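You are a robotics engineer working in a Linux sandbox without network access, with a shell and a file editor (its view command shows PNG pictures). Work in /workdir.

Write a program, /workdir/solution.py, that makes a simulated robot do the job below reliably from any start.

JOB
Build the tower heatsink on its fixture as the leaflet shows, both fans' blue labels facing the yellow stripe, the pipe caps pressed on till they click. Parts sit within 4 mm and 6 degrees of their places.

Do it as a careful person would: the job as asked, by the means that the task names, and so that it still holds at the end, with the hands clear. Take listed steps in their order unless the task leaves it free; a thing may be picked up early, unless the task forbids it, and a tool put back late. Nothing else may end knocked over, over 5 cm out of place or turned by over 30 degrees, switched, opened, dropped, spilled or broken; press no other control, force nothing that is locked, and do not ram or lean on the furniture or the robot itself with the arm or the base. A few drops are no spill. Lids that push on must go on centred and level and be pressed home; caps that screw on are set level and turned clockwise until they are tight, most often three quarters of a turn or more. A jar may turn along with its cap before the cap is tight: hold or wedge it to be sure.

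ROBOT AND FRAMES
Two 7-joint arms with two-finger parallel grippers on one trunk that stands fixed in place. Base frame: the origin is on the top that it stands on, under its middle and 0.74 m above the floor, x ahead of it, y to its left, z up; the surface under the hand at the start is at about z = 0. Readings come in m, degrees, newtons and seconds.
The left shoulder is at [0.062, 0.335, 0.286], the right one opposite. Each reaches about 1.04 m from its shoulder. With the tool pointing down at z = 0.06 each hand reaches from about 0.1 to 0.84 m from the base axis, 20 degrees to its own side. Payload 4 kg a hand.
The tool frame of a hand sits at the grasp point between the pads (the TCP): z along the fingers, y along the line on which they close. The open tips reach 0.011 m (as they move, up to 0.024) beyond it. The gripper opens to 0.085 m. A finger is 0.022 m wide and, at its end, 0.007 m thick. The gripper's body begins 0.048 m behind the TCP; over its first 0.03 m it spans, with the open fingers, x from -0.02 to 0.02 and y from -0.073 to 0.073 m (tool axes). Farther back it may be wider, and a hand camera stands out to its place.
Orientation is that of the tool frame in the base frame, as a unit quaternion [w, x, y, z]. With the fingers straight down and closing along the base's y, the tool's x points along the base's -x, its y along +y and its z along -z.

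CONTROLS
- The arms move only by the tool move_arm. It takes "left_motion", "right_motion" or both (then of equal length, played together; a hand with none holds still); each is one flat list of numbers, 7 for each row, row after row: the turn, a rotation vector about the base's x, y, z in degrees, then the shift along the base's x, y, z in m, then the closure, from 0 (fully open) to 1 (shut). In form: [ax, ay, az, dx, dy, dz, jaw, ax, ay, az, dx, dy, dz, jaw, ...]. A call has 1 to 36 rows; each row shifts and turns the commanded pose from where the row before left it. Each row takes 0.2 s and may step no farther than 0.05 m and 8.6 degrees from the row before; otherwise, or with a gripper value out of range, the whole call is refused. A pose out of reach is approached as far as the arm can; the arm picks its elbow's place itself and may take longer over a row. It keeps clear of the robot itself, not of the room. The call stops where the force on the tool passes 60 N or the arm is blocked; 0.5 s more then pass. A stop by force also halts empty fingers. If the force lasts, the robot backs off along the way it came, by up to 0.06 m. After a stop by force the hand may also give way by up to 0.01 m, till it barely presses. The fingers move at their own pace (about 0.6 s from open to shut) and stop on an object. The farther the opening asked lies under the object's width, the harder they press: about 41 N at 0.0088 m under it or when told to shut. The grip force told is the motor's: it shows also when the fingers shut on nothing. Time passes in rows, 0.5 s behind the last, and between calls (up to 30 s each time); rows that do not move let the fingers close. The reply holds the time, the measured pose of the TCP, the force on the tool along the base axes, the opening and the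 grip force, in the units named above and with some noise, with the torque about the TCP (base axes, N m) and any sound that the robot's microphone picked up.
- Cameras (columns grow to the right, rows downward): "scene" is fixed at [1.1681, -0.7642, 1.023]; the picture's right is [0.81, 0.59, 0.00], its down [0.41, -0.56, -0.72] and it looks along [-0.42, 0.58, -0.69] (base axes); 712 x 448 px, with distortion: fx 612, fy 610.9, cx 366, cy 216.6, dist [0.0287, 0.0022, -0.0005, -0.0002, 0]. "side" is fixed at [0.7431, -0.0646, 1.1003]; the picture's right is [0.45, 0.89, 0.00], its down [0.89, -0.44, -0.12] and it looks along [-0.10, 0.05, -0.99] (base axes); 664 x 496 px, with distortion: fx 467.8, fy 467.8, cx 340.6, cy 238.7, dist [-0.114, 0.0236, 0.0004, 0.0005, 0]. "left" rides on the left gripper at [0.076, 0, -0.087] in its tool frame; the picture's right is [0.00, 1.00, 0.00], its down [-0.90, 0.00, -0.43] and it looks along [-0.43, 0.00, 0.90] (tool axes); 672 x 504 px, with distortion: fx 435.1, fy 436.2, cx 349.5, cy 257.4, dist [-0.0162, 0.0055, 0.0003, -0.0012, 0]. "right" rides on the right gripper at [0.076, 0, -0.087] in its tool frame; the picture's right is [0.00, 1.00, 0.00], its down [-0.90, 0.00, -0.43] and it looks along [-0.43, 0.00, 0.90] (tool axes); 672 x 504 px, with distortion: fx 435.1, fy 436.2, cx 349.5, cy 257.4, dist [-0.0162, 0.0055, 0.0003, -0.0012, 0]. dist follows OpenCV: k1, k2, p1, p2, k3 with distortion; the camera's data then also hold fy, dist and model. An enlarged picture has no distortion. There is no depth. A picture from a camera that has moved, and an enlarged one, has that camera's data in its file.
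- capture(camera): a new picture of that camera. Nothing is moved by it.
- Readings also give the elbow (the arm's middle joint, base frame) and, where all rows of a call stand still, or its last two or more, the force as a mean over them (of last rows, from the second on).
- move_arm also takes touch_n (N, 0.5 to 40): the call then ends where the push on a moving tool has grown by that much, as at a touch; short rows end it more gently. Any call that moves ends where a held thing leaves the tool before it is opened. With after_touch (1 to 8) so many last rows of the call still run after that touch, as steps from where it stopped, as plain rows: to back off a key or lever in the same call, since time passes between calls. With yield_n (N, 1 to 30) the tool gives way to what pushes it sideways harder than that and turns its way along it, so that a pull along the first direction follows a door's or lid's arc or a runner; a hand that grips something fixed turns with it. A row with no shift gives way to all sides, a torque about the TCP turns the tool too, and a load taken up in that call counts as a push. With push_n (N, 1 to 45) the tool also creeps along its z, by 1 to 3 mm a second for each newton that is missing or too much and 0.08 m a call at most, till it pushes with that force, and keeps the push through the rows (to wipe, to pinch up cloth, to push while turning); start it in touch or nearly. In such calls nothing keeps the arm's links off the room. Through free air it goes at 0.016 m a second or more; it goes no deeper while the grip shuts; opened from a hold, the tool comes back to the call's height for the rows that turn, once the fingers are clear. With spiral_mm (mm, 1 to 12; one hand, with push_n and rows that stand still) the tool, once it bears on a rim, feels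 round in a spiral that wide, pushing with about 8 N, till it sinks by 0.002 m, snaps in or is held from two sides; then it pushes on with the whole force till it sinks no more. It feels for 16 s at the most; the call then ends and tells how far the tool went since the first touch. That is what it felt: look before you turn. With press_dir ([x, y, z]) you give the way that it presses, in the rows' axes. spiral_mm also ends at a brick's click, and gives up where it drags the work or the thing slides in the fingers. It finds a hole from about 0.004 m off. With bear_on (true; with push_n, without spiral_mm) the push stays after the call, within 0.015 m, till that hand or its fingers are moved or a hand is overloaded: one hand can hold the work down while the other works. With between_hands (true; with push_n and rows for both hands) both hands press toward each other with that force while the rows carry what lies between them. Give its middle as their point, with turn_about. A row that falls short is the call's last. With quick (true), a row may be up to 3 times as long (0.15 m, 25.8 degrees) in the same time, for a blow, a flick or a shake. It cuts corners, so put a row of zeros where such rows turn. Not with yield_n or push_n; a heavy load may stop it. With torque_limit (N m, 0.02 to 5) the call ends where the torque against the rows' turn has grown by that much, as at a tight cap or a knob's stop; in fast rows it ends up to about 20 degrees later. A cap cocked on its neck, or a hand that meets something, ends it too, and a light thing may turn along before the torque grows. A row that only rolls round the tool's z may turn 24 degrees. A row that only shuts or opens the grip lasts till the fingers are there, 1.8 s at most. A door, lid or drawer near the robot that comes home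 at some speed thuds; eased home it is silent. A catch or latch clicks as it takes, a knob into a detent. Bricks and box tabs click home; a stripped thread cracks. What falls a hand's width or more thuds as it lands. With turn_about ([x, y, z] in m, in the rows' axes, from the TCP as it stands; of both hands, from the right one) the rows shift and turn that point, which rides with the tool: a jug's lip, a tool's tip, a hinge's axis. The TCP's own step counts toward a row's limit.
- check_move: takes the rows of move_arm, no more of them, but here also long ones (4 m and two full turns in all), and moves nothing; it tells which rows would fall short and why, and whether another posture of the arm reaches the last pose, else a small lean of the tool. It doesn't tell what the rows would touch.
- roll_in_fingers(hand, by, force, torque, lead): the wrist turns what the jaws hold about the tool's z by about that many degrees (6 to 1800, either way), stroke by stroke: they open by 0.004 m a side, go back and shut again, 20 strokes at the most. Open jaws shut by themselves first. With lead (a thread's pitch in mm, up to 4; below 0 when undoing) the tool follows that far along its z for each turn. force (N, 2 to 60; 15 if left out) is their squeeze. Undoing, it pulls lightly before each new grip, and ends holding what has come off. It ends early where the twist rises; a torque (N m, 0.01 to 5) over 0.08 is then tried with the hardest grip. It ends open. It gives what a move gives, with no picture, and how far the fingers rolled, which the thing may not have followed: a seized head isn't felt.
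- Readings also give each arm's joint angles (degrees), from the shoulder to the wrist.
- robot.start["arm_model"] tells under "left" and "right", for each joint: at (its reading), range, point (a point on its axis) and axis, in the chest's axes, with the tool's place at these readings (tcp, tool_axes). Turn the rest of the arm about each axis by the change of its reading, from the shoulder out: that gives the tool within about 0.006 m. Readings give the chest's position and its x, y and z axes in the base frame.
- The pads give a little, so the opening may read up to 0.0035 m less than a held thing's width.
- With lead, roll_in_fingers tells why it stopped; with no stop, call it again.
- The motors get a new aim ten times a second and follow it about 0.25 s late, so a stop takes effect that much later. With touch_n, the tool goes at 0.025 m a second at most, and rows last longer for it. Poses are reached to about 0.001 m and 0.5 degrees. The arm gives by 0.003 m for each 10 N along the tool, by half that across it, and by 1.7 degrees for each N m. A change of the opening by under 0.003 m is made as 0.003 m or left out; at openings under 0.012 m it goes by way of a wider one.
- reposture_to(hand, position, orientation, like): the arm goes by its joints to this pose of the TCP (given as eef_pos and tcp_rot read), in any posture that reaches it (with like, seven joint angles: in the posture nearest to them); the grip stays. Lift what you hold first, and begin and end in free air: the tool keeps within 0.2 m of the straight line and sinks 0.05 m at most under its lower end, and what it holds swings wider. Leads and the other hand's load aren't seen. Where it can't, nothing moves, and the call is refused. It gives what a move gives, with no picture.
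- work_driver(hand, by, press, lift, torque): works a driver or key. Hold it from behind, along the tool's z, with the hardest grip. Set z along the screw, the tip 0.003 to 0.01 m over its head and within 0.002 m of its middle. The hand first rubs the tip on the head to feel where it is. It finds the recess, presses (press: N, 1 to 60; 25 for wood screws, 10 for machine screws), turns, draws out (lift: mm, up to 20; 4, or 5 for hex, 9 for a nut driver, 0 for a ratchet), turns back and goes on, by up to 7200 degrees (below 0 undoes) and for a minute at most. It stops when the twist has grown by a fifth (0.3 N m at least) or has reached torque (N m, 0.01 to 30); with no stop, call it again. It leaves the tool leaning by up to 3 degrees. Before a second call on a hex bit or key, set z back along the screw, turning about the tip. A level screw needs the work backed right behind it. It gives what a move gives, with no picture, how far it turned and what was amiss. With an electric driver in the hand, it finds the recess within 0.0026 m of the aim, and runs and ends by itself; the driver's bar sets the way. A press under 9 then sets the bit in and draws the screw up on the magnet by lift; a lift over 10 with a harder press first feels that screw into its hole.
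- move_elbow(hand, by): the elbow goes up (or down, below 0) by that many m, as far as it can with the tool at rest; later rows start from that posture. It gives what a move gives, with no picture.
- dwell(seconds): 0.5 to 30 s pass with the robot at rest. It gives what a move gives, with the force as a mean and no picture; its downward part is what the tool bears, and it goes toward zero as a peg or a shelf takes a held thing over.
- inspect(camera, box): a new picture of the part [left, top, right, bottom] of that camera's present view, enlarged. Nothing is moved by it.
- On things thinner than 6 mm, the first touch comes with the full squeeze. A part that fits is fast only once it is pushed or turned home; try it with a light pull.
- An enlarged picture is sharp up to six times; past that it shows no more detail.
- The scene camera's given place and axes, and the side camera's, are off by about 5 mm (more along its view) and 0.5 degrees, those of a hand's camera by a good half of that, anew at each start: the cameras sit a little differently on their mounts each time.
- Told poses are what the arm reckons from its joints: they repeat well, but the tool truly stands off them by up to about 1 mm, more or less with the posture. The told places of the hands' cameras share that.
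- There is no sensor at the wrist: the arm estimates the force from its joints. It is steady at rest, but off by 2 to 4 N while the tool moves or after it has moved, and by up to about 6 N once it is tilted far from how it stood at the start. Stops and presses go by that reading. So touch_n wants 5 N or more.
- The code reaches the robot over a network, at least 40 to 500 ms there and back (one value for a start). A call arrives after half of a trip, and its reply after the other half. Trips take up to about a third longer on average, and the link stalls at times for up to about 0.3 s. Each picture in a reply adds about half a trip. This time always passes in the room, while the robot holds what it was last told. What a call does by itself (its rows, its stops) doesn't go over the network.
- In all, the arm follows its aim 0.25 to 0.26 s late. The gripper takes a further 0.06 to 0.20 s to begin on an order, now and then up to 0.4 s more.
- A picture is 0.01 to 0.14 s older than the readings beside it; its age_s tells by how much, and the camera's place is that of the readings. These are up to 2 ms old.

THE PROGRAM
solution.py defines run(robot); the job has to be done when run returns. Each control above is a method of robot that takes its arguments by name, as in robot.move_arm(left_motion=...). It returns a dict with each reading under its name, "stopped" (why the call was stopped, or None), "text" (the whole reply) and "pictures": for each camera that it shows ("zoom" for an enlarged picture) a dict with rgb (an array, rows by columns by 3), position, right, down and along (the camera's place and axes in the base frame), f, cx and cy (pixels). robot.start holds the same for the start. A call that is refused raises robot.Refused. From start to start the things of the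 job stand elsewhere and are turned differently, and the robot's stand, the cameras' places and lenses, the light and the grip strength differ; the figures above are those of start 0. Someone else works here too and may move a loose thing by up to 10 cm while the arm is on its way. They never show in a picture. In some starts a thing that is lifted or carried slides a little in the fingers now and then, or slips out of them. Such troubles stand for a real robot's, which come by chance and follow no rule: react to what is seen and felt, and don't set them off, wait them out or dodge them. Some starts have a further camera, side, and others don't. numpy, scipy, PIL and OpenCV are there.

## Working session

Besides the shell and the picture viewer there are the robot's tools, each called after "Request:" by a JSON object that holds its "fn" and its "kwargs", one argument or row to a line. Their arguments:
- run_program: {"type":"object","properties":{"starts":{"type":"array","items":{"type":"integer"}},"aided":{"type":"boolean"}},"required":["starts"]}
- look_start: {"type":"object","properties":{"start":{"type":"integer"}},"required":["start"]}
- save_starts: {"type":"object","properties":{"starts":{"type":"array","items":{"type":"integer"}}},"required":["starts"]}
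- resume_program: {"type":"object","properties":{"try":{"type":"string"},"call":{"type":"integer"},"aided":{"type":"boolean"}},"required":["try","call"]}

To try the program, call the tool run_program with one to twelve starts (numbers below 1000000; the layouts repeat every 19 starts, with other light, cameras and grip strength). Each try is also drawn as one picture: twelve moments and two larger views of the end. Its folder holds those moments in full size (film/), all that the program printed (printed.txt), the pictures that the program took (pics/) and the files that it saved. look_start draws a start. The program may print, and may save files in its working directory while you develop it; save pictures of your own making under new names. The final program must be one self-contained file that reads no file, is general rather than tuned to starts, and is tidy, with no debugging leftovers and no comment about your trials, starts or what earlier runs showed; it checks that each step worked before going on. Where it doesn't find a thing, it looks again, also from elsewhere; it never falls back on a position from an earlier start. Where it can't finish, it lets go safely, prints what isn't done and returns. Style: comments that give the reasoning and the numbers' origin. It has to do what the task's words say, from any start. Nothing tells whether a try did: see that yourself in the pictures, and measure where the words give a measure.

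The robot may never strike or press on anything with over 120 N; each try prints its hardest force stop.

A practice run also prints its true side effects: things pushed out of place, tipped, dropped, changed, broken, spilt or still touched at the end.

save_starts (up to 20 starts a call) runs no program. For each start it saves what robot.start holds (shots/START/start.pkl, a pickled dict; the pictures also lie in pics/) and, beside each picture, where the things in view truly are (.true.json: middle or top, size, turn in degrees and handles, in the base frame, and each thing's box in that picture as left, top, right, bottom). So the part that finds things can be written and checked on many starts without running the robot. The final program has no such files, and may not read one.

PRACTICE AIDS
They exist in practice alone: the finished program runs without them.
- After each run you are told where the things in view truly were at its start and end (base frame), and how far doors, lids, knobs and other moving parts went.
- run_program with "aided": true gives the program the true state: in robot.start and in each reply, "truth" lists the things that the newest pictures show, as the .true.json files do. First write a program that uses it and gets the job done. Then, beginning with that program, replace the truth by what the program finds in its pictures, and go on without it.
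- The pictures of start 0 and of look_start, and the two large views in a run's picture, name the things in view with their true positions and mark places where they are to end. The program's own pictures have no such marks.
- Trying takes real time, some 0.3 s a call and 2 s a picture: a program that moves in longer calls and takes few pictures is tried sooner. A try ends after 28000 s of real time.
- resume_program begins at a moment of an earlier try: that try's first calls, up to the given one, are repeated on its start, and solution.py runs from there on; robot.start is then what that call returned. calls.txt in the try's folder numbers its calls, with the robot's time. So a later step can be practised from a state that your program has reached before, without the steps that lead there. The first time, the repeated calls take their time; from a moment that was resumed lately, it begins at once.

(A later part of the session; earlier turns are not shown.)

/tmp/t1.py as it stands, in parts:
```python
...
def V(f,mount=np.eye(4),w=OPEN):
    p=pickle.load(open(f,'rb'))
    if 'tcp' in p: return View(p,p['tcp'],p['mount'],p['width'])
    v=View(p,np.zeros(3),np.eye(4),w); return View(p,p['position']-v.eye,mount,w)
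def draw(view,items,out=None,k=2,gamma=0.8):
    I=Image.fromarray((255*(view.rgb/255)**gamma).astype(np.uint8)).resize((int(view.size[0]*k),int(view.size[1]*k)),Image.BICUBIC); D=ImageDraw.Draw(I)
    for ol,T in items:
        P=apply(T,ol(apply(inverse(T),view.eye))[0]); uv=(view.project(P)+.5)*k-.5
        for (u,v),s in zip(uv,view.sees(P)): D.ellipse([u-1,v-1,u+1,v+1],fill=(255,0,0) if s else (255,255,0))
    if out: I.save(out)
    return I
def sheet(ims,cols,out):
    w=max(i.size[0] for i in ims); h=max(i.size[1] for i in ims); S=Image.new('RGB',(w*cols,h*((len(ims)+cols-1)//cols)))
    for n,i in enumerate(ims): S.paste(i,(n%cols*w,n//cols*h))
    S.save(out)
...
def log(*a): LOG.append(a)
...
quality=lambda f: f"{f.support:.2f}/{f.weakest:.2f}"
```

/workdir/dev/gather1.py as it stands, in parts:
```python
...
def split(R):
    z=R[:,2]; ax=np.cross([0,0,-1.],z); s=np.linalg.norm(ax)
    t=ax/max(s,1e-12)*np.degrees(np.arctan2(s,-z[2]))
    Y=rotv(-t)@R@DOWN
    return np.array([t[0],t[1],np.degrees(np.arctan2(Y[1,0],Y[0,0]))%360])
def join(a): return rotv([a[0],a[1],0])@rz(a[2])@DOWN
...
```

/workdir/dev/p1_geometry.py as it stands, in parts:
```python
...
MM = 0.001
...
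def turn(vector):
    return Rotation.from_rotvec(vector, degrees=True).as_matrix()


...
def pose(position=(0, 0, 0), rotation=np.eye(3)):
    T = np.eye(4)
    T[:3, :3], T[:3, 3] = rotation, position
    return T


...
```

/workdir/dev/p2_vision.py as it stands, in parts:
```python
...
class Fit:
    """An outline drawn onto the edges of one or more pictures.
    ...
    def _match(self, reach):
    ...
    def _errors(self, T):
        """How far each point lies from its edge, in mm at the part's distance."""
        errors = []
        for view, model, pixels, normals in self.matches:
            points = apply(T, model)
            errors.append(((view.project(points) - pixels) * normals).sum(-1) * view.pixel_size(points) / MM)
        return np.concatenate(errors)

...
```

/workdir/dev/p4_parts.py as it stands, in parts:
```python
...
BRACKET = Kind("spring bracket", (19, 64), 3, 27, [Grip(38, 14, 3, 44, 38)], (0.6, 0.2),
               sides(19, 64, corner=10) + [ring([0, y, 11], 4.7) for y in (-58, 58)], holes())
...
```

```bash
cd /workdir && cat dev/p6_job.py
```

```text
# ------------------------------------------------------------------ the job

# The leaflet's order, with each part's place (mm) beside and above the seat of its sort.  Pipes and
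# caps go in from the far end, so that the right hand always has room on its own side.
STEPS = ([(BASE, 0, 0, 0)] + [(PIPE, 0, y, 0) for y in HOLES] + [(BRACKET, 0, 0, 0), (CRADLE, 0, 0, 0)]
         + [(FIN, 0, 0, 14 * n) for n in range(5)] + [(FAN, -35, 0, 0), (FAN, 35, 0, 0), (COVER, 0, 0, 0)]
         + [(CAP, 0, y, 0) for y in HOLES])

FROM_ABOVE = attitude(180, 25)      # the camera looks straight down
HALF_TURN = flat_pose([0, 0, 0], 180)


class Job:
    def __init__(self, robot):
        self.left, self.right = Hand(robot, "left"), Hand(robot, "right")
        self.active = None
        self.tower = {}                         # the tower's foot on the fixture, as each arm reckons it
        self.known = defaultdict(list)          # for each kind, where loose ones were last seen
        self.vacated = defaultdict(list)        # for each kind, where ones stood that have been taken

    def use(self, hand):
        if self.active not in (None, hand):
            self.active.park()
        self.active = hand

    # -------------------------------------------------------------- getting ready

    def prepare(self):
        for hand in (self.left, self.right):
            hand.set_opening(OPEN)
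            hand.park()
        self.use(self.left)
        fixture = self.find_fixture(self.left)
        for hand in (self.left, self.right):
            self.use(hand)
            fixture = self.tower[hand] = self.calibrate(hand, fixture)

    def find_fixture(self, hand):
        for x, y in ((0.52, 0), (0.52, 0.2), (0.52, -0.15), (0.65, 0), (0.45, 0.08)):
            fixture = find_fixture(hand.look_from(np.array([x, y, 0]), FROM_ABOVE, 0.45))
            if fixture is not None:
                return fixture
        raise Trouble("the fixture was not found")

    def calibrate(self, hand, fixture):
        """The camera is up to 5 mm off its told place, more than any hole forgives.  Turning the
        hand over the fixture shows that error, and shifting it shows the camera's roll.
        Good pictures agree to about 0.1 mm; if they do not, all are taken again from a little aside."""
        results = []
        for aside in (0, 0.02, -0.02):
            sightings = []
            for spin, lean, shift in ((180, 0, 0), (90, 0, 0), (0, 0, 0.06), (0, 0, -0.06), (0, 36, 0), (0, 0, 0)):
                rotation = attitude(hand.inward + spin * hand.side, lean)
                view = hand.look_from(fixture[:3, 3], rotation, 0.3, 0.055, X * (shift + aside))
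                pixels = find_sockets(view, fixture)
                if pixels is not None:
                    sightings.append((view, pixels))
            if len(sightings) >= 5:
                results.append(calibrate(sightings, fixture))
                log("cal", hand.name, len(sightings), six(results[-1][0]), six(results[-1][1]), round(results[-1][2], 3))  # dev
                if results[-1][2] < 0.2:
                    break
        if results:
            hand.mount, fixture, misfit = min(results, key=lambda result: result[2])
            if misfit < 0.6:
                return fixture
        raise Trouble(f"the {hand.name} camera could not be calibrated on the fixture")

    # -------------------------------------------------------------- finding

    def clear_of_tower(self, view, part):
        """Whether the line of sight to a part passes the tower, whose own parts are not to be taken."""
        sight = view.at_height(view.project(part[:3, 3]), np.linspace(0, 0.18, 10)[:, None])
        return np.abs(apply(inverse(self.tower[self.left]), sight)[:, :2]).max(1).min() > 0.06

    def candidates(self, kind):
        """Places to try: those seen before, then what ever wider searches turn up."""
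        home, other = (self.left, self.right) if kind in (FIN, FAN) else (self.right, self.left)
        searches = [(home, 0, 0.29), (home, 0.08, 0.2), (home, -0.14, 0.2), (home, -0.06, 0.42),
                    (other, 0.06, 0.2), (other, -0.08, 0.36)]
        while self.known[kind]:
            yield self.known[kind].pop(0)
        for hand, ahead, aside in searches:
            self.use(hand)
            point = self.tower[hand][:3, 3] * [1, 1, 0] + [ahead, aside * hand.side, 0]
            view = hand.look_from(point, FROM_ABOVE, 0.45)
            self.known[kind] = [T for T in find_standing(kind, view) if self.clear_of_tower(view, T)]
            while self.known[kind]:
                yield self.known[kind].pop(0)

    def holds(self, kind, hand, part):
        """Ways to take a part, best first: its pose (named as the way needs it), a grip, and the
        tool's pose in the part's frame."""
        if kind is FAN:         # its label fixes its name, but the camera may be on either side
            ways = [(part, kind.grips[0], kind.grips[0].tool(yaw)) for yaw in (180, 0)]
            return ways[::-1] if abs(wrap(yaw_of(part))) > 110 else ways
        if kind.round:
            return [(flat_pose(part[:3, 3], spin * hand.side), kind.grips[0], kind.grips[0].tool(hand.inward))
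                    for spin in (0, 90, 45, -45)]
        if abs(wrap(yaw_of(part))) > 90:
            part = part @ HALF_TURN
        ends = (part, part @ HALF_TURN) if kind.grips[0].lean else (part,)
        return [(end, grip, grip.tool(hand.inward)) for end in ends for grip in kind.grips]

    def spot(self, kind, hand, part):
        """Looks closely where a part is thought to be.  Gives its pose, or None if it is not
        there at that height, and the picture."""
        view = hand.look(part[:3, 3] - Z * min(kind.height, 0.06) / 2, kind.half[1] + 0.028)
        fit = fit_standing(kind, view, part, 8)
        log("close", kind.name, six(fit.pose), quality(fit), view, kind, fit)  # dev
        return fit.pose if kind.matches(fit) and kind.looks_right(view, fit.pose) else None, view

    def study(self, kind, hand, seen):
        """Measures a part from two sides, whatever its height and slant; None if there is none."""
        views = [hand.look_from(seen[:3, 3], turn(X * swing) @ FROM_ABOVE, 0.33, kind.half[1] + 0.035)
                 for swing in (-16, 16)]
        fit = fit_askew(kind, views, seen)
        log("askew", kind.name, six(fit.pose), quality(fit), views[0], kind, fit)  # dev
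        return fit.pose if kind.matches(fit) and kind.looks_right(views[0], fit.pose) else None

    def label_side(self, hand, fan):
        """A fan's pose with x pointing out of its label."""
        for named in sorted((fan, fan @ HALF_TURN), key=lambda T: abs(yaw_of(T))):
            middle = apply(named, [0.0125, 0, -0.04])
            if shows_label(hand.look_from(middle, named[:3, :3] @ attitude(180, -15), 0.28, 0.06), named):
                return named
        raise Setback("no label was seen on the fan")

    # -------------------------------------------------------------- taking

    def take(self, kind, hand, seen):
        """One try at a part that was seen; tells whether the hand now holds it."""
        part, grip, tool = self.holds(kind, hand, seen)[0]
        aside = X * 0.035 * kind.round      # else pipes hide each other, and a wrong height does not show
        hand.travel(shifted(part @ tool, Z * (grip.depth + 0.09) + aside), wary=True, opening=OPEN)
        part, view = self.spot(kind, hand, part)
        if part is not None:
            if kind is FAN and not (apply(inverse(part), view.eye)[0] > 0.03 and shows_label(view, part)):
                part = self.label_side(hand, part)
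            if self.grasp(kind, hand, part, 1.5 * MM):
                return True
        # It has been moved meanwhile, or it does not stand level on the mat.
        hand.move(shifted(hand.pose, Z * 0.03), opening=OPEN, rest=0)
        studied = self.study(kind, hand, seen)
        if studied is not None:
            if self.grasp(kind, hand, self.label_side(hand, studied) if kind is FAN else studied, 4 * MM):
                return True
        if part is not None or studied is not None:
            raise Setback(f"the {kind.name} was no longer where it had been seen")
        return False

    def grasp(self, kind, hand, seen, agree):
        """Takes a part unless a last look from just above finds it more than `agree` off."""
        for part, grip, tool in self.holds(kind, hand, seen):
            back = part[:3, 2] * (grip.depth + 0.015)
            above = shifted(part @ tool, back)
            if hand.offset(above)[0] > 0.11 or hand.offset(above)[1] > 20:
                hand.travel(shifted(above, Z * 0.06), wary=True, opening=grip.opening)
            if hand.feel(above, 5 * MM, 10, rest=2, opening=grip.opening):
                hand.rise(0.04)
                continue
            again, _ = self.spot(kind, hand, part)
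            if again is None or np.linalg.norm(again[:3, 3] - part[:3, 3]) > agree:
                return False
            hand.settle(shifted(again @ tool, back))
            if hand.feel(again @ tool, 3 * MM, 9) and hand.offset(again @ tool)[0] > max(1.5 * MM, 0.3 * grip.depth):
                log("touched at pick", six(hand.pose), six(again @ tool))  # dev
                hand.go(shifted(hand.pose, back), step=5 * MM)
                continue
            self.close_on(kind, hand, grip, again)
            return True
        raise Setback(f"there was no room for the fingers beside the {kind.name}")

    def close_on(self, kind, hand, grip, part):
        held = inverse(hand.pose) @ part
        held[1, 3] = 0              # the pads centre it
        hand.set_opening(0)
        if abs(hand.width - grip.width) > 4 * MM:
            hand.set_opening(grip.opening)
            raise Setback(f"the fingers did not close on the {kind.name}")
        hand.load = Load(kind, grip, held, part)
        hand.go(shifted(hand.aim, Z * 0.03), step=6 * MM, rest=0)       # out of the rack, clear of neighbours

    def pick(self, kind):
        """Takes a loose part with the hand on whose side it is; gives that hand."""
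        for seen in self.candidates(kind):
            hand = self.left if seen[1, 3] > self.tower[self.left][1, 3] else self.right
            self.use(hand)
            if self.take(kind, hand, seen):
                return hand
        raise Trouble(f"no loose {kind.name} was found")

    def measure_load(self, hand, felt=False):
        """Measures how the part, which is about upright, sits in the fingers; tells whether that worked.
        It can slide along the pads and turn between them.  With a round part one picture cannot tell a
        slide down from one sideways: it is taken to be down, unless its height has been `felt`."""
        load, kind = hand.load, hand.load.kind
        expected = hand.pose @ load.held
        view = hand.look(expected[:3, 3] - Z * min(kind.height, 0.04) / 2, 1 if kind is PIPE else kind.half[1] + 0.018)
        pads = pose(apply(view.tool, Z * 0.012), attitude(to_angles(view.tool[:3, :3], 0)[2]))
        if kind.round:
            slack = [3, 1, 0, 0.7, 2, 0] if felt else [0.3, 1, 3, 0.7, 2, 0]
            spans = dict(ry=(6, 0.2) if kind is PIPE else (15, 3), **{"x" if felt else "z": (10, 0.4)})
            reaches, blur = (1.5, 0.8, 0.5), 0.4 * MM
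        else:
            slack, spans = [2, 1, 2, 0.5, 2, 0.7], dict(x=(9, 1), z=(12, 1), ry=(12, 1))
            reaches, blur = (2.0, 1.0, 0.5), 0.7 * MM
        fit = Fit([view], kind.held_outline, view.tool @ load.held, slack, pads, reaches)
        if fit.support < 0.9 or fit.weakest < 0.7:
            guess = best_of([view], kind.held_outline, variations(fit.pose, pads, **spans), blur)
            wide = Fit([view], kind.held_outline, guess, slack, pads, reaches[1:])
            fit = wide if wide.support > fit.support + 0.03 else fit
        log("held", kind.name, six(inverse(pads) @ fit.pose @ inverse(view.tool @ load.held) @ pads), quality(fit), view, kind, fit)  # dev
        if kind.matches(fit):
            load.held = inverse(view.tool) @ fit.pose
        return kind.matches(fit)

    # -------------------------------------------------------------- putting in

    def seat(self, kind, hand, place):
        return self.tower[hand] @ pose(place + Z * kind.seat)

    def put(self, hand, place):
        """Lowers the held part to its seat by touch and lets go."""
        load, kind = hand.load, hand.load.kind
        seat, ahead = self.seat(kind, hand, place), self.tower[hand][:3, 0]
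        # How high above its seat a part first meets something: the locators, the base's top, the
        # top of the fins, and for all else the pipes' tips.
        entry = {BASE: 0.008, PIPE: 0.020, FAN: 0.080}.get(kind, PIPE.seat - place[2] - kind.seat + kind.height)
        outward = ahead * np.sign(place[0]) * 2.5 * MM          # keeps a fan clear of the fins
        hover = shifted(seat, Z * (entry + 0.008) + outward)
        plain = ahead * -0.042 * (kind is PIPE)                 # a pipe's end shows badly over its bore
        tolerance = {PIPE: 0.007, CAP: 0.007}.get(kind, 0.0035)

        def above_seat():
            return (hand.pose @ load.held)[2, 3] - seat[2, 3]

        hand.travel(shifted(hover, plain) @ inverse(load.held))
        hand.clicks, felt = 0, False
        for _ in range(4):
            if not self.measure_load(hand, felt):
                hand.go(shifted(hand.aim, Z * 0.02 - ahead * 0.03), rest=2)       # before another background
                if not self.measure_load(hand, felt):
                    raise Setback(f"the {kind.name} could not be made out in the fingers")
            hand.settle(hover @ inverse(load.held))
            if kind is FAN:
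                touched = hand.lower(above_seat() - 0.016, 4 * MM)
                if not touched:
                    hand.settle(shifted(seat, Z * 0.016 + outward * 0.1) @ inverse(load.held))
                    touched = hand.lower(0.008, 1.2 * MM)
            else:
                touched = hand.lower(min(0.02, above_seat() - 0.002), 1.2 * MM)
            log("entry", touched, round(above_seat() / MM, 1), hand.reading("force"))  # dev
            if not touched and above_seat() > 0.005:
                touched = hand.lower(above_seat() - 0.003, 3 * MM)
            if not touched:
                touched = hand.lower(above_seat() + 0.006, 0.6 * MM, 6)
            log("seat", touched, round(above_seat() / MM, 1), hand.reading("force"), six(inverse(seat) @ hand.pose @ load.held))  # dev
            if kind is PIPE and abs(above_seat() - entry) < 0.012:      # it stands on the base's top
                load.held = load.held @ pose(Z * (entry - above_seat()))
                if felt:
                    hand.move(push_n=8, spiral_mm=4, press_dir=[0, 0, -1], rest=3)
                    log("spiral", round(above_seat() / MM, 1))  # dev
                felt = True
            if above_seat() < tolerance:
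                hand.load = None
                hand.set_opening(load.grip.opening)
                self.vacated[kind].append(load.origin)
                return
            hand.rise(max(0.002, entry + 0.008 - above_seat()), step=4 * MM)
            hand.go(shifted(hand.aim, plain), rest=2)
        raise Setback(f"the {kind.name} would not go down to its seat")

    def press(self, hand, seat):
        """Presses a cap with the shut fingertips, harder step by step, until it clicks.  It takes up
        to 45 N, and the arm gives 0.3 mm for each newton."""
        above = pose(seat[:3, 3] + Z * (tip_reach(0) + 0.01), attitude(hand.inward))
        hand.rise(0.03)
        for _ in range(3):
            hand.go(shifted(above, Z * 0.015), opening=0, rest=4)
            hand.settle(above)
            hand.lower(0.016, 1 * MM)
            log("on cap", round((hand.pose[2, 3] - tip_reach(0) - seat[2, 3]) / MM, 1), hand.clicks)  # dev
            start, rest = hand.pose[:3, 3], hand.reading("force")
            for _ in range(12):
                push = hand.reading("force")[2] - rest[2]
                if push > (15 if hand.clicks else 50):
                    break
                drift = (hand.pose[:3, 3] - start) * [1, 1, 0]
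                hand.nudge(-Z * min(0.003, (54 - push) * 0.3 * MM) - drift, step=1.5 * MM, rest=2)
                log("press", round((hand.pose[2, 3] - tip_reach(0) - seat[2, 3]) / MM, 1), hand.reading("force"), drift / MM, hand.clicks)  # dev
            hand.nudge(Z * 0.025, step=3 * MM)
            if hand.clicks:
                return
        raise Trouble("a pipe cap did not click")

    def is_seated(self, kind, hand, place):
        """Looks whether a part sits in its place, from a second side if the first leaves doubt."""
        seat = self.seat(kind, hand, place)
        point, radius = seat[:3, 3], max(kind.half[1], 0.03) + 0.015
        hand.rise(max(0.245 - hand.pose[2, 3], 0.05))
        hand.go(shifted(hand.aim, X * 0.03 * (kind in (PIPE, BRACKET))), opening=OPEN, rest=3)
        for side in (None, 180, hand.inward):
            view = hand.look(point, radius) if side is None else hand.look_from(point, attitude(side, 10), 0.28, radius)
            if kind.round:
                fit = fit_standing(kind, view, seat, 4, kind.built_outline)
            else:
                guess = best_of([view], kind.built_outline, variations(seat, seat, x=(3, 0.75), y=(3, 0.75)))
                fit = Fit([view], kind.built_outline, guess, [2, 2, 1.5, 1, 1, 2])
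            off = inverse(seat) @ fit.pose
            log("seated", kind.name, six(off), quality(fit), view, kind, fit)  # dev
            if (fit.support > 0.55 and np.linalg.norm(off[:3, 3]) < 0.004
                    and np.linalg.norm(turn_vector(off[:3, :3])) < 6 and kind.looks_right(view, fit.pose)):
                if kind is BASE:        # its locators leave it some play, and all else goes by the base
                    shift = inverse(seat) @ Fit([view], kind.outline, seat, [2, 2, 0, 0, 0, 2]).pose
                    self.tower = {h: T @ shift for h, T in self.tower.items()}
                return True
        return False

    # -------------------------------------------------------------- letting go and going on

    def set_down(self, hand, place):
        """Stands the held part on the bench, by touch."""
        load = hand.load
        hand.travel(shifted(place, Z * 0.035) @ inverse(load.held), wary=True)
        hand.lower(0.05, 2 * MM, 6)
        hand.load = None
        hand.set_opening(load.grip.opening)

    def clear_away(self, hand):
        """After a trouble: a held part goes back where it came from, and the empty hand goes up."""
        if hand.load:
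            try:
                hand.rise(max(0.0, CROSSING + hand.load.hang - hand.pose[2, 3]), step=8 * MM)
                self.set_down(hand, hand.load.origin)
            except Setback as setback:
                print("While putting a part back,", setback)
                if hand.load:
                    hand.lower(0.3, 4 * MM)
                    hand.load = None
                    hand.set_opening(hand.width + 0.012)
        hand.move(shifted(hand.pose, Z * max(0.02, 0.25 - hand.pose[2, 3])), step=0.015)
        hand.set_opening(OPEN)

    def build(self, kind, place):
        """One step of the leaflet, begun again after a setback."""
        for _ in range(6):
            try:
                hand = self.pick(kind)
                self.put(hand, place)
            except Setback as setback:
                print("Setback:", setback)
                log("TROUBLE", setback, six(self.active.pose))  # dev
                hand = self.active
                over_tower = np.linalg.norm(hand.pose[:2, 3] - self.tower[hand][:2, 3]) < 0.12 and not hand.load
                self.clear_away(hand)
                self.known[kind] = []
                if not (over_tower and self.is_seated(kind, hand, place)):      # it may have slid home
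                    continue
            if kind is CAP:
                self.press(hand, self.seat(kind, hand, place))
            if not self.is_seated(kind, hand, place):
                raise Trouble(f"the {kind.name} is not seen in its place")
            return
        raise Trouble(f"the {kind.name} could not be put in")


def run(robot):
    job, done = Job(robot), 0
    try:
        job.prepare()
        for kind, *place in STEPS:
            log("----", kind.name, place, job.active.reply["time"], job)  # dev
            job.build(kind, np.array(place) * MM)
            done += 1
        print("The heatsink is built.")
    except (Trouble, robot.Refused) as trouble:
        log("FAILED", trouble)  # dev
        print(f"Not finished: {trouble}.  Not built in:", ", ".join(step[0].name for step in STEPS[done:]))
    if job.active:
        try:
            job.clear_away(job.active)
            job.active.park()
        except (Trouble, robot.Refused) as trouble:
            print("The hand could not be parked:", trouble)
```

View /tmp/m.png

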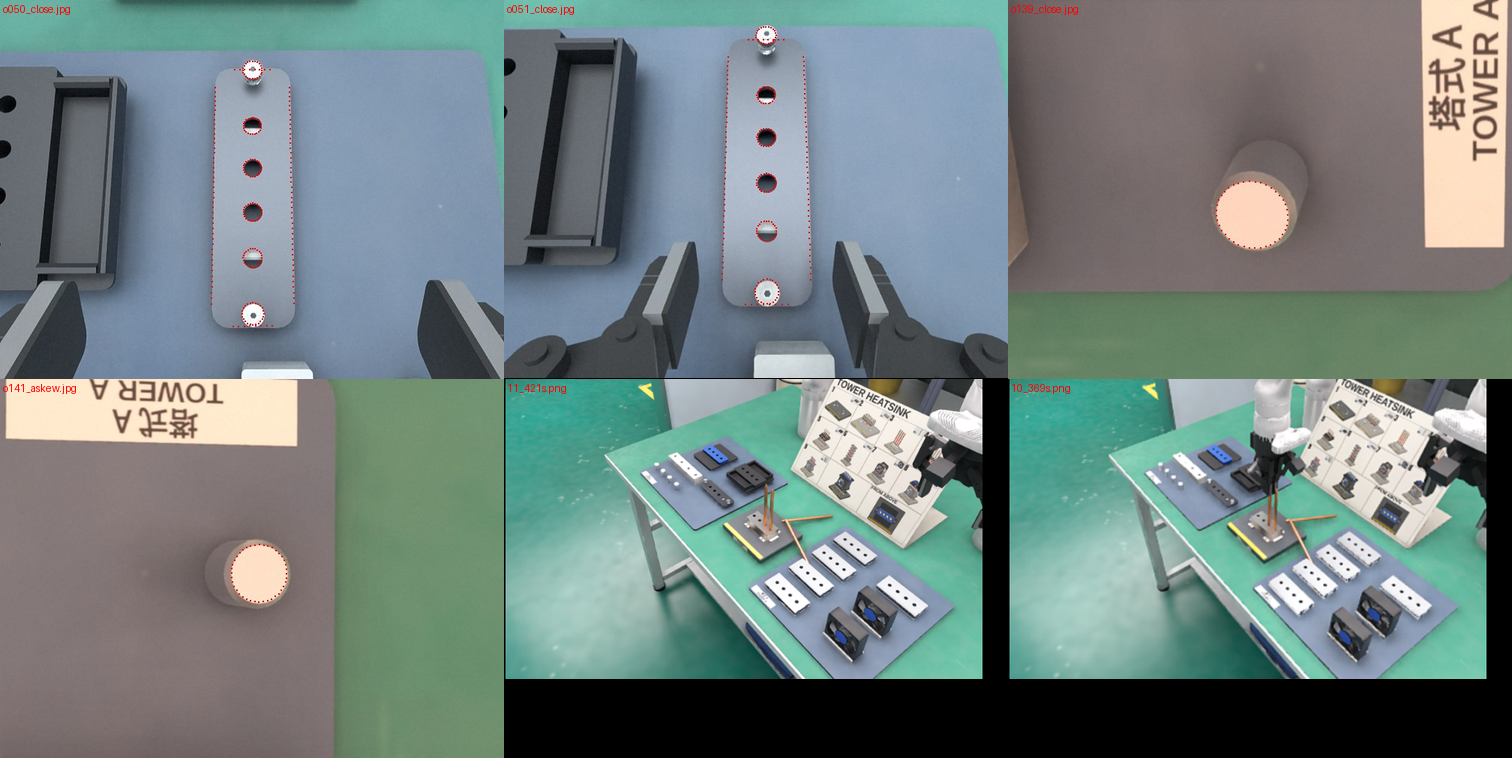

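```bash
cd /workdir && python3 /tmp/stats.py 015 | head -80; cat /tmp/t1.py; cat /tmp/stats.py
```

```text
('close1', 'base block') 8 sup [0.89 0.96 0.99] weak [1. 1. 1.]
('close1', 'fan cradle') 7 sup [0.79 0.88 0.97] weak [0.   0.52 0.96]
('close1', 'fan+') 6 sup [0.7  0.74 0.92] weak [0.   0.32 0.8 ]
('close1', 'fan-') 6 sup [0.75 0.78 0.93] weak [0.33 0.35 0.84]
('close1', 'fin pack') 31 sup [0.87 0.99 1.  ] weak [0.96 1.   1.  ]
('close1', 'heat pipe') 32 sup [0.87 0.89 0.94] weak [0.78 0.78 0.89]
('close1', 'pipe cap') 50 sup [0.   0.23 1.  ] weak [0.  0.2 1. ]
('close1', 'spring bracket') 13 sup [0.62 0.63 0.87] weak [0.25 0.25 0.71]
('close1', 'top cover') 6 sup [1. 1. 1.] weak [1. 1. 1.]
('close2', 'base block') 8 sup [0.83 0.95 1.  ] weak [0.75 0.93 1.  ]
('close2', 'fan cradle') 7 sup [0.14 0.47 0.86] weak [0.   0.   0.33]
('close2', 'fan+') 6 sup [0.68 0.75 0.88] weak [0.25 0.39 0.72]
('close2', 'fan-') 6 sup [0.62 0.68 0.92] weak [0.12 0.15 0.86]
('close2', 'fin pack') 31 sup [0.04 0.88 1.  ] weak [0. 1. 1.]
('close2', 'heat pipe') 32 sup [0.82 0.83 0.94] weak [0.56 0.78 1.  ]
('close2', 'pipe cap') 46 sup [0.   0.15 1.  ] weak [0.   0.05 1.  ]
('close2', 'spring bracket') 13 sup [0.47 0.48 0.83] weak [0.   0.05 0.38]
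('close2', 'top cover') 6 sup [1. 1. 1.] weak [1. 1. 1.]
('held', 'base block') 8 sup [0.97 0.97 0.98] weak [0.93 0.93 0.95] med [ 0.1  -0.25  0.05  0.    0.1   0.  ] max [0.4 0.9 0.8 0.1 0.2 0.3]
('held', 'fan cradle') 6 sup [0.8  0.8  0.85] weak [0.   0.03 0.56] med [ 0.35 -0.2  -0.05  0.   -0.05  0.1 ] max [0.5 0.8 0.6 0.2 0.1 0.5]
('held', 'fan+') 6 sup [0.84 0.85 0.89] weak [0.74 0.77 0.88] med [-0.4  -0.15  0.9   0.1  -0.05  0.05] max [0.8 0.4 7.7 0.4 0.3 0.5]
('held', 'fan-') 6 sup [0.86 0.86 0.88] weak [0.8  0.84 0.9 ] med [-0.3  -0.15  0.85  0.05  0.    0.05] max [0.6 0.5 1.3 0.3 0.1 0.5]
('held', 'fin pack') 30 sup [0.97 0.99 1.  ] weak [0.94 1.   1.  ] med [ 0.1  -0.2  -0.05  0.    0.1   0.  ] max [1.1 0.7 0.7 0.1 3.4 0.5]
('held', 'heat pipe') 31 sup [0.86 0.9  0.97] weak [0.75 0.75 1.  ] med [ 0.  -0.3  0.1  0.   0.   0. ] max [0.2 0.9 1.6 0.4 0.3 0. ]
('held', 'pipe cap') 23 sup [0.94 0.97 1.  ] weak [0.9 1.  1. ] med [ 0.  -0.1 -0.2  0.   0.3  0. ] max [0.1 0.8 1.2 0.1 0.6 0. ]
('held', 'spring bracket') 6 sup [0.81 0.81 0.85] weak [0.43 0.53 0.67] med [ 0.15 -0.3  -0.25  0.    0.    0.2 ] max [0.5 0.6 0.5 0.  0.1 0.8]
('held', 'top cover') 6 sup [1. 1. 1.] weak [1. 1. 1.] med [ 0.1  -0.15 -0.3   0.    0.   -0.05] max [0.5 0.8 2.3 0.  0.2 0.2]
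('seated', 'base block') 8 sup [0.97 0.98 1.  ] weak [1. 1. 1.] med [0.35 0.15 0.45 0.   0.   0.05] max [0.5 0.9 0.7 0.1 0.  0.5]
('seated', 'fan cradle') 6 sup [0.93 0.93 0.94] weak [0.81 0.84 0.88] med [ 0.25  0.3   0.5  -0.2   0.    0.1 ] max [0.9 0.8 0.7 0.2 0.1 0.2]
('seated', 'fan+') 6 sup [0.68 0.69 0.74] weak [0.56 0.68 0.87] med [-0.15 -0.2  -0.25 -0.05  0.   -0.05] max [0.7 0.4 0.5 0.1 0.4 0.8]
('seated', 'fan-') 6 sup [0.75 0.75 0.82] weak [1. 1. 1.] med [ 0.3  -0.15 -0.3   0.    0.15  0.2 ] max [1.  0.5 0.7 0.1 0.3 0.3]
('seated', 'fin pack') 30 sup [0.87 0.88 0.95] weak [0.82 0.82 1.  ] med [ 0.5  -0.25 -0.4  -0.1   0.1   0.  ] max [1.6 0.7 1.8 0.4 0.2 0.6]
('seated', 'heat pipe') 36 sup [0.04 0.1  0.94] weak [0.   0.   0.89] med [0.  0.3 0.  0.  0.  0. ] max [2.7 4.1 0.  0.  0.  0. ]
('seated', 'pipe cap') 24 sup [1. 1. 1.] weak [1. 1. 1.] med [-0.15  0.1   0.    0.    0.    0.  ] max [1.2 1.2 0.  0.  0.  0. ]
('seated', 'spring bracket') 6 sup [0.67 0.69 0.73] weak [0.5  0.5  0.64] med [ 0.35  0.15  0.05  0.05  0.   -0.1 ] max [1.2 0.8 0.5 0.2 0.1 0.3]
('seated', 'top cover') 6 sup [0.92 0.92 1.  ] weak [1. 1. 1.] med [ 0.3   0.15 -1.6   0.05  0.    0.  ] max [1.2 0.9 1.6 0.1 0.  0.1]
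('survey', 'base block') 24 sup [0.49 0.53 0.61] weak [0.   0.   0.17]
('survey', 'fan cradle') 8 sup [0.41 0.75 0.94] weak [0.   0.58 0.96]
('survey', 'fan-') 16 sup [0.38 0.39 0.74] weak [0.   0.   0.38]
('survey', 'fin pack') 34 sup [0.82 0.84 0.96] weak [0.59 0.68 1.  ]
('survey', 'heat pipe') 43 sup [0.49 0.78 0.95] weak [0.19 0.74 1.  ]
('survey', 'pipe cap') 129 sup [0.4  0.4  0.48] weak [0.1 0.3 0.4]
('survey', 'spring bracket') 54 sup [0.39 0.41 0.53] weak [0.   0.   0.12]
('survey', 'top cover') 6 sup [1. 1. 1.] weak [1. 1. 1.]
('touch', 'base block') 8 [0.   0.07 0.25 0.63 0.7 ]
('touch', 'fan cradle') 6 [0.   0.05 0.15 0.3  0.3 ]
('touch', 'fan+') 6 [-1.1  -0.8  -0.45 -0.1   0.  ]
('touch', 'fan-') 6 [-0.6  -0.55 -0.4   0.05  0.1 ]
('touch', 'fin pack') 30 [-1.9  -1.7   0.65  1.52  2.  ]
('touch', 'heat pipe') 31 [-0.6 -0.4 -0.2  0.2 19.9]
('touch', 'pipe cap') 23 [0.1  0.42 0.8  1.1  1.4 ]
('touch', 'spring bracket') 6 [ 0.   -0.    0.2   0.55  0.6 ]
('touch', 'top cover') 6 [-1.7  -1.65 -1.45  1.65  1.9 ]
import pickle,sys,time,glob,os
exec(''.join(open(f).read() for f in sorted(glob.glob('/workdir/dev/p[1-4]_*.py'))))
from PIL import Image, ImageDraw
np.set_printoptions(suppress=True,precision=2,linewidth=160)
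def V(f,mount=np.eye(4),w=OPEN):
    p=pickle.load(open(f,'rb'))
    if 'tcp' in p: return View(p,p['tcp'],p['mount'],p['width'])
    v=View(p,np.zeros(3),np.eye(4),w); return View(p,p['position']-v.eye,mount,w)
def draw(view,items,out=None,k=2,gamma=0.8):
    I=Image.fromarray((255*(view.rgb/255)**gamma).astype(np.uint8)).resize((int(view.size[0]*k),int(view.size[1]*k)),Image.BICUBIC); D=ImageDraw.Draw(I)
    for ol,T in items:
        P=apply(T,ol(apply(inverse(T),view.eye))[0]); uv=(view.project(P)+.5)*k-.5
        for (u,v),s in zip(uv,view.sees(P)): D.ellipse([u-1,v-1,u+1,v+1],fill=(255,0,0) if s else (255,255,0))
    if out: I.save(out)
    return I
def sheet(ims,cols,out):
    w=max(i.size[0] for i in ims); h=max(i.size[1] for i in ims); S=Image.new('RGB',(w*cols,h*((len(ims)+cols-1)//cols)))
    for n,i in enumerate(ims): S.paste(i,(n%cols*w,n//cols*h))
    S.save(out)
def P6(T): return np.concatenate([T[:3,3]*1e3,turn_vector(T[:3,:3])])
STARTS=[16,1,3,8,12,15]
LOG=[]
def log(*a): LOG.append(a)
six=lambda T: np.round(P6(T),1)
quality=lambda f: f"{f.support:.2f}/{f.weakest:.2f}"
import sys,re,glob,numpy as np,collections
np.set_printoptions(suppress=True,precision=2,linewidth=200)
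S=collections.defaultdict(list)
for f in sorted(sum([glob.glob(f'/workdir/runs/{r}_start*/log.txt') for r in sys.argv[1:]],[])):
    cur='';n=0
    for l in open(f):
        if l.startswith('----'): cur=l[5:].split(' [')[0]; cur+= ('-' if '[-35' in l else '+') if cur=='fan' else ''; n=0
        t=l.split(' ')[0]
        if t in('close','held','seated','survey'):
            m=re.search(r'q ([\d.]+)/([\d.]+)()',l)
            if not m: continue
            v=[float(x) for x in re.search(r'\[(.*?)\]',l).group(1).split()]
            if t=='close': n+=1; t+=str(2-n%2)
            S[t,cur].append([float(x or 0) for x in m.groups()]+v)
        if t=='seat': S['touch',cur].append([float(l.split()[2])]*9)
for k in sorted(S):
    a=np.array(S[k]); 
    if k[0]=='touch': print(k,len(a),np.percentile(a[:,0],[0,10,50,90,100])); continue
    print(k,len(a),'sup',np.percentile(a[:,0],[0,10,50]),'weak',np.percentile(a[:,1],[0,10,50]),*(['med',np.median(a[:,3:],0),'max',np.abs(a[:,3:]).max(0)] if k[0] in('held','seated') else []))
```

```bash
cd /workdir && grep -n -B9 -A6 TROUBLE runs/015_start16/log.txt | cut -c1-260 | head -90
```

```text
77-      mv r 222.2 [ 518.8 -339.3  197.4] d [-0.6  0.4  0.4] F [-0.2 -0.6  1.8] w 27.7 q [-12  27 -16  93   8  61  84] {'touch_n': 10} 
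78-close heat pipe [ 519.7 -339.7  158.     0.     0.     0. ] q 1.00/1.00 #25
79-      mv r 224.6 [ 518.8 -339.3  197.4] d [-0.9  0.4  0.4] F [-0.1 -0.7  1.7] w 27.7 q [-12  28 -16  93   8  61  84]  
80-      mv r 225.9 [ 518.8 -339.3  197.4] d [-0.9  0.4  0.4] F [-0.1 -0.6  1.7] w 27.7 q [-12  28 -16  93   8  61  84]  
81-      mv r 227.2 [ 520.1 -340.3  196.5] d [ 0.4 -0.6 -0.5] F [ 2.1 -0.9  0.8] w 27.7 q [-12  28 -16  93   8  61  84]  
82-      mv r 231.9 [ 519.9 -340.1  146.6] d [ 0.2 -0.4  0.6] F [ 2.7 -1.9  1.1] w 27.7 q [-12  32 -15  97   9  53  83] {'touch_n': 9} 
83-      mv r 234.0 [ 520.  -340.   146.8] d [ 0.3 -0.3  0.8] F [ 2.9 -1.9  1.3] w 8.0 q [-12  31 -15  97   9  53  83]  
84-      mv r 236.1 [ 520.2 -340.   176.1] d [ 0.5 -0.3  0.1] F [ 3.1 -1.2  0. ] w 8.0 q [-12  29 -16  95   8  58  84]  
85-      mv r 240.8 [457.5 -39.6 289.9] d [-0.1 -0.3 99.3] F [ 1.6 -2.4  1. ] w 0.0 q [ 22  28 -23  75  10  79  46]  ['heard: thud', 'stopped in row 20 (right hand): the held thing left the tool; the commanded pose is now the measured one']
86:TROUBLE the heat pipe slipped out of the fingers [ 457.5  -39.6  289.9 -126.5 -127.2   -0.4]
87-      mv r 242.5 [457.6 -39.9 310.3] d [ 0.1 -0.3  0.4] F [ 1.9 -0.5  1. ] w 0.0 q [ 22  27 -23  72  10  82  46]  
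88-      mv r 244.9 [457.7 -40.  309.8] d [ 0.2 -0.4 -0.1] F [ 1.9 -0.5  1. ] w 84.7 q [ 22  27 -23  72  10  82  46]  
89-      mv r 246.4 [457.7 -40.7 359.6] d [ 0.  -0.7 -0.2] F [ 2.  -0.5 -0.7] w 84.7 q [ 23  27 -23  64  10  91  47]  
90-      mv r 248.4 [487.9 -40.1 359.5] d [ 0.2 -0.1 -0.3] F [0.7 0.2 0.5] w 84.7 q [ 22  30 -22  58  10  93  49]  
91-seated heat pipe [-1.3 -1.   0.   0.   0.   0. ] q 0.08/0.00 #26
92-      mv r 255.2 [514.7 -38.6 344.6] d [-0.1 -0.   0.2] F [ 2.5  0.3 -1.4] w 84.7 q [ 35  26  -2  67   7  80 -37]  
--
100-      mv r 278.0 [ 554.9 -419.4  272.1] d [-0.  -0.   0.1] F [1.8 1.8 0.9] w 84.7 q [-16  28  -8  76   4  76  97] {'touch_n': 10} 
101-close heat pipe [ 519.7 -419.7  158.     0.     0.     0. ] q 0.98/1.00 #30
102-      mv r 283.6 [ 519.6 -420.   197.4] d [-0.1 -0.3  0.4] F [ 0.6 -3.1  1.9] w 28.5 q [-17  28  -8  92   5  61  97] {'touch_n': 10} 
103-close heat pipe [ 519.5 -420.1  158.     0.     0.     0. ] q 0.89/0.78 #31
104-      mv r 286.0 [ 519.3 -420.6  197.8] d [-0.2 -0.5  0.8] F [ 1.6 -2.3  1.6] w 28.5 q [-17  28  -8  92   5  61  97]  
105-      mv r 290.6 [ 519.3 -420.   146.7] d [-0.2  0.1  0.7] F [ 0.6 -1.7  0.9] w 28.5 q [-16  32  -8  96   6  53  96] {'touch_n': 9} 
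106-      mv r 292.8 [ 519.5 -420.   147. ] d [0.  0.1 1. ] F [ 0.8 -1.8  1. ] w 8.0 q [-16  32  -8  96   6  53  96]  
107-      mv r 294.8 [ 519.4 -419.8  177.4] d [-0.1  0.3  1.4] F [ 2.9 -0.4  1.2] w 8.0 q [-17  29  -8  93   5  58  96]  
108-      mv r 300.2 [456.7 -39.  329.1] d [ -0.9  -0.1 138.4] F [ 1.2 -1.4  2. ] w 0.0 q [ 25  27 -19  69   9  85  47]  ['heard: thud', 'stopped in row 21 (right hand): the held thing left the tool; the commanded pose is now the measured one']
109:TROUBLE the heat pipe slipped out of the fingers [456.7 -39.  329.1 126.8 127.5  -0.2]
110-      mv r 301.7 [456.4 -39.2 349.4] d [-0.3 -0.2  0.3] F [1.  0.  0.5] w 0.0 q [ 25  26 -19  66   9  89  48]  
111-      mv r 304.1 [456.5 -39.2 349. ] d [-0.2 -0.2 -0.1] F [1.  0.  0.5] w 85.1 q [ 25  26 -19  66   9  89  48]  
112-      mv r 305.8 [456.9 -38.9 398.5] d [ 0.4  0.3 -0.5] F [ 4.  -0.7  1.2] w 85.1 q [ 26  27 -19  56   9  98  48]  
113-      mv r 307.8 [486.6 -39.3 398.8] d [ 0.1 -0.1 -0.2] F [ 1.4 -1.2 -1.8] w 85.1 q [ 26  31 -18  50  10 101  50]  
114-seated heat pipe [-1.3 -3.8  0.   0.   0.   0. ] q 0.07/0.00 #32
115-      mv r 314.5 [514.8 -38.6 344.8] d [ 0.  -0.   0.4] F [-1.1  0.8 -0.6] w 85.1 q [ 36  26   1  67   6  79 -36]  
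```

```bash
cd /workdir && cat > /tmp/t9.py <<'EOF'
exec(open('/tmp/t1.py').read())
import re
def lines(fit):
    hit = fit.clear & (np.abs(fit._errors(fit.pose)) < fit.limit); e=fit._errors(fit.pose)
    return ' '.join(f"{n}:{hit[fit.line==n].mean():.1f}/{fit.clear[fit.line==n].mean():.1f}({np.median(e[fit.line==n]):+.2f})" for n in sorted(set(fit.line)))
ims=[]
for d in sorted(glob.glob('runs/015_start*')):
    n=0
    for l in open(d+'/log.txt'):
        if l.startswith('close spring bracket'):
            n+=1
            if n>2: break
            v=[float(x) for x in re.search(r'\[(.*?)\]',l).group(1).split()]; k=int(l.split('#')[1])
            view=V(f'{d}/v{k:03d}.pkl'); T=pose(np.array(v[:3])*MM,turn(v[3:]))
            f=Fit([view],BRACKET.outline,T,[3,3,0,0,0,3]); 
            print(d[-7:],k,quality(f),lines(f))
            f._match(1.5*MM); print('      wide',lines(f))
            if n==2: ims.append(draw(view,[(BRACKET.outline,f.pose)],k=2).crop((400,0,950,900)))
sheet(ims[:3]+ims[-2:-1],4,'/tmp/m.png')
EOF
python3 /tmp/t9.py
```

```text
_start1 37 0.92/0.79 0:1.0/1.0(+0.00) 1:1.0/1.0(+0.00) 2:1.0/1.0(-0.00) 3:0.5/0.8(+0.21) 4:1.0/1.0(+0.11) 5:0.9/1.0(+0.10) 6:1.0/1.0(+0.02) 7:1.0/1.0(+0.02) 8:1.0/1.0(+0.02) 9:0.8/1.0(-0.01)
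      wide 0:1.0/1.0(+0.00) 1:1.0/1.0(+0.00) 2:0.8/1.0(-0.00) 3:0.5/0.8(+0.21) 4:1.0/1.0(+0.11) 5:0.9/1.0(+0.10) 6:0.9/1.0(+0.02) 7:1.0/1.0(+0.02) 8:1.0/1.0(+0.02) 9:0.8/1.0(-0.01)
_start1 38 0.82/0.50 0:1.0/1.0(+0.03) 1:1.0/1.0(-0.03) 2:0.8/0.8(-0.12) 3:0.5/0.9(+0.28) 4:0.8/1.0(+0.15) 5:0.4/1.0(+0.07) 6:1.0/1.0(-0.00) 7:1.0/1.0(+0.03) 8:1.0/1.0(+0.03) 9:0.9/1.0(+0.01)
      wide 0:1.0/1.0(+0.03) 1:1.0/1.0(-0.03) 2:0.8/1.0(-0.14) 3:0.5/1.0(+0.28) 4:0.8/1.0(+0.15) 5:0.4/1.0(+0.07) 6:0.9/1.0(-0.01) 7:1.0/1.0(+0.03) 8:1.0/1.0(+0.03) 9:0.7/1.0(-0.02)
start13 37 0.91/0.75 0:1.0/1.0(-0.02) 1:1.0/1.0(+0.01) 2:0.8/1.0(+0.03) 3:0.6/0.8(-0.10) 4:1.0/1.0(+0.14) 5:1.0/1.0(+0.16) 6:1.0/1.0(+0.02) 7:1.0/1.0(+0.00) 8:1.0/1.0(+0.01) 9:0.8/0.9(+0.00)
      wide 0:1.0/1.0(-0.02) 1:1.0/1.0(+0.01) 2:0.8/1.0(+0.03) 3:0.6/0.8(-0.10) 4:1.0/1.0(+0.14) 5:1.0/1.0(+0.16) 6:1.0/1.0(+0.02) 7:1.0/1.0(+0.00) 8:1.0/1.0(+0.01) 9:0.8/1.0(-0.01)
start13 38 0.88/0.71 0:1.0/1.0(+0.02) 1:1.0/1.0(-0.03) 2:0.8/1.0(-0.15) 3:0.8/0.9(+0.13) 4:0.9/1.0(+0.13) 5:0.7/1.0(+0.16) 6:1.0/1.0(+0.00) 7:1.0/1.0(+0.03) 8:1.0/1.0(+0.02) 9:0.7/1.0(-0.02)
      wide 0:1.0/1.0(+0.02) 1:1.0/1.0(-0.03) 2:0.8/1.0(-0.15) 3:0.6/0.9(+0.06) 4:0.9/1.0(+0.13) 5:0.7/1.0(+0.16) 6:1.0/1.0(+0.00) 7:1.0/1.0(+0.03) 8:1.0/1.0(+0.02) 9:0.7/1.0(-0.02)
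start14 39 0.89/0.71 0:1.0/1.0(-0.03) 1:1.0/1.0(+0.03) 2:0.8/0.9(+0.08) 3:0.5/0.8(+0.10) 4:1.0/1.0(+0.08) 5:1.0/1.0(+0.08) 6:1.0/1.0(+0.00) 7:1.0/1.0(-0.01) 8:1.0/1.0(+0.01) 9:0.7/0.9(+0.03)
      wide 0:1.0/1.0(-0.03) 1:1.0/1.0(+0.03) 2:0.8/1.0(+0.07) 3:0.5/0.8(+0.10) 4:1.0/1.0(+0.08) 5:1.0/1.0(+0.08) 6:1.0/1.0(+0.00) 7:1.0/1.0(-0.01) 8:1.0/1.0(+0.01) 9:0.7/1.0(+0.03)
start14 40 0.88/0.75 0:1.0/1.0(-0.01) 1:1.0/1.0(+0.02) 2:0.8/1.0(-0.01) 3:0.5/1.0(+0.19) 4:1.0/1.0(+0.07) 5:0.8/1.0(+0.01) 6:0.9/1.0(+0.04) 7:1.0/1.0(+0.03) 8:1.0/1.0(+0.04) 9:0.8/1.0(+0.06)
      wide 0:1.0/1.0(-0.01) 1:1.0/1.0(+0.02) 2:0.8/1.0(-0.01) 3:0.5/1.0(+0.19) 4:1.0/1.0(+0.07) 5:0.8/1.0(+0.01) 6:0.9/1.0(+0.03) 7:1.0/1.0(+0.03) 8:1.0/1.0(+0.04) 9:0.8/1.0(+0.05)
_start2 37 0.90/0.71 0:1.0/1.0(-0.00) 1:1.0/1.0(+0.01) 2:0.8/0.8(+0.00) 3:0.5/0.8(-0.16) 4:1.0/1.0(+0.06) 5:1.0/1.0(+0.11) 6:1.0/1.0(+0.03) 7:1.0/1.0(+0.03) 8:1.0/1.0(+0.04) 9:0.7/1.0(+0.03)
      wide 0:1.0/1.0(-0.00) 1:1.0/1.0(+0.01) 2:0.8/1.0(-0.01) 3:0.5/0.8(-0.14) 4:1.0/1.0(+0.06) 5:1.0/1.0(+0.11) 6:1.0/1.0(+0.02) 7:1.0/1.0(+0.03) 8:1.0/1.0(+0.04) 9:0.7/1.0(+0.01)
_start2 38 0.93/0.75 0:1.0/1.0(-0.04) 1:1.0/1.0(+0.04) 2:0.8/1.0(+0.03) 3:0.6/1.0(+0.06) 4:1.0/1.0(+0.08) 5:1.0/1.0(+0.03) 6:1.0/1.0(+0.06) 7:1.0/1.0(+0.06) 8:1.0/1.0(+0.07) 9:0.9/1.0(+0.06)
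      wide 0:1.0/1.0(-0.04) 1:1.0/1.0(+0.04) 2:0.8/1.0(+0.03) 3:0.6/1.0(+0.06) 4:1.0/1.0(+0.08) 5:1.0/1.0(+0.03) 6:1.0/1.0(+0.06) 7:1.0/1.0(+0.06) 8:1.0/1.0(+0.07) 9:0.8/1.0(+0.05)
_start5 37 0.90/0.75 0:1.0/1.0(-0.05) 1:1.0/1.0(+0.04) 2:0.8/0.8(+0.14) 3:0.5/0.8(-0.19) 4:1.0/1.0(+0.07) 5:1.0/1.0(+0.09) 6:1.0/1.0(+0.03) 7:1.0/1.0(+0.03) 8:1.0/1.0(+0.04) 9:0.8/0.9(+0.11)
      wide 0:1.0/1.0(-0.05) 1:1.0/1.0(+0.04) 2:0.8/1.0(+0.11) 3:0.5/0.8(-0.05) 4:1.0/1.0(+0.07) 5:1.0/1.0(+0.09) 6:1.0/1.0(+0.02) 7:1.0/1.0(+0.03) 8:1.0/1.0(+0.04) 9:0.7/1.0(+0.06)
_start5 38 0.83/0.38 0:1.0/1.0(-0.09) 1:1.0/1.0(+0.08) 2:0.4/1.0(+0.29) 3:0.4/1.0(-0.08) 4:0.7/1.0(+0.13) 5:1.0/1.0(+0.06) 6:0.9/1.0(+0.05) 7:1.0/1.0(+0.02) 8:1.0/1.0(+0.03) 9:0.9/1.0(+0.07)
      wide 0:1.0/1.0(-0.09) 1:1.0/1.0(+0.08) 2:0.4/1.0(+0.29) 3:0.4/1.0(-0.08) 4:0.7/1.0(+0.13) 5:1.0/1.0(+0.06) 6:0.9/1.0(+0.05) 7:1.0/1.0(+0.02) 8:1.0/1.0(+0.03) 9:0.9/1.0(+0.07)
_start6 50 0.60/0.25 0:1.0/1.0(-0.06) 1:0.4/1.0(+0.33) 2:0.2/1.0(+0.65) 3:0.2/0.8(-0.57) 4:0.3/0.9(+0.02) 5:0.6/1.0(+0.12) 6:0.6/1.0(+0.05) 7:1.0/1.0(+0.08) 8:1.0/1.0(+0.08) 9:0.5/0.9(+0.17)
      wide 0:1.0/1.0(-0.06) 1:0.4/1.0(+0.33) 2:0.2/1.0(+0.64) 3:0.2/0.8(-0.57) 4:0.3/1.0(+0.06) 5:0.6/1.0(+0.12) 6:0.6/1.0(+0.05) 7:1.0/1.0(+0.08) 8:1.0/1.0(+0.08) 9:0.5/0.9(+0.17)
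_start6 51 0.51/0.23 0:1.0/1.0(-0.11) 1:0.2/1.0(+0.37) 2:0.0/1.0(+0.69) 3:0.5/0.5(+0.24) 4:0.2/0.8(-0.04) 5:0.4/1.0(+0.05) 6:0.4/1.0(+0.10) 7:0.8/1.0(+0.11) 8:1.0/1.0(+0.12) 9:0.5/1.0(+0.06)
      wide 0:1.0/1.0(-0.11) 1:0.2/1.0(+0.37) 2:0.0/1.0(+0.68) 3:0.4/1.0(-0.58) 4:0.2/1.0(+0.04) 5:0.4/1.0(+0.05) 6:0.3/1.0(+0.07) 7:0.8/1.0(+0.11) 8:1.0/1.0(+0.12) 9:0.5/1.0(+0.06)
_start7 39 0.87/0.71 0:1.0/1.0(+0.01) 1:1.0/1.0(-0.01) 2:0.8/0.8(-0.06) 3:0.5/0.8(-0.02) 4:1.0/1.0(+0.14) 5:0.7/1.0(+0.22) 6:1.0/1.0(-0.01) 7:1.0/1.0(-0.01) 8:1.0/1.0(-0.01) 9:0.8/0.9(-0.04)
      wide 0:1.0/1.0(+0.01) 1:1.0/1.0(-0.01) 2:0.8/1.0(-0.07) 3:0.5/0.8(-0.02) 4:1.0/1.0(+0.14) 5:0.7/1.0(+0.22) 6:1.0/1.0(-0.01) 7:1.0/1.0(-0.01) 8:1.0/1.0(-0.01) 9:0.8/1.0(-0.05)
_start7 40 0.86/0.62 0:1.0/1.0(+0.03) 1:1.0/1.0(-0.04) 2:0.8/0.9(-0.08) 3:0.6/0.9(-0.00) 4:1.0/1.0(+0.06) 5:0.5/1.0(-0.02) 6:1.0/1.0(-0.00) 7:1.0/1.0(+0.01) 8:1.0/1.0(+0.02) 9:0.8/1.0(-0.00)
      wide 0:1.0/1.0(+0.03) 1:1.0/1.0(-0.04) 2:0.8/1.0(-0.08) 3:0.6/1.0(-0.00) 4:1.0/1.0(+0.06) 5:0.5/1.0(-0.02) 6:0.9/1.0(-0.01) 7:1.0/1.0(+0.01) 8:1.0/1.0(+0.02) 9:0.8/1.0(-0.02)
```

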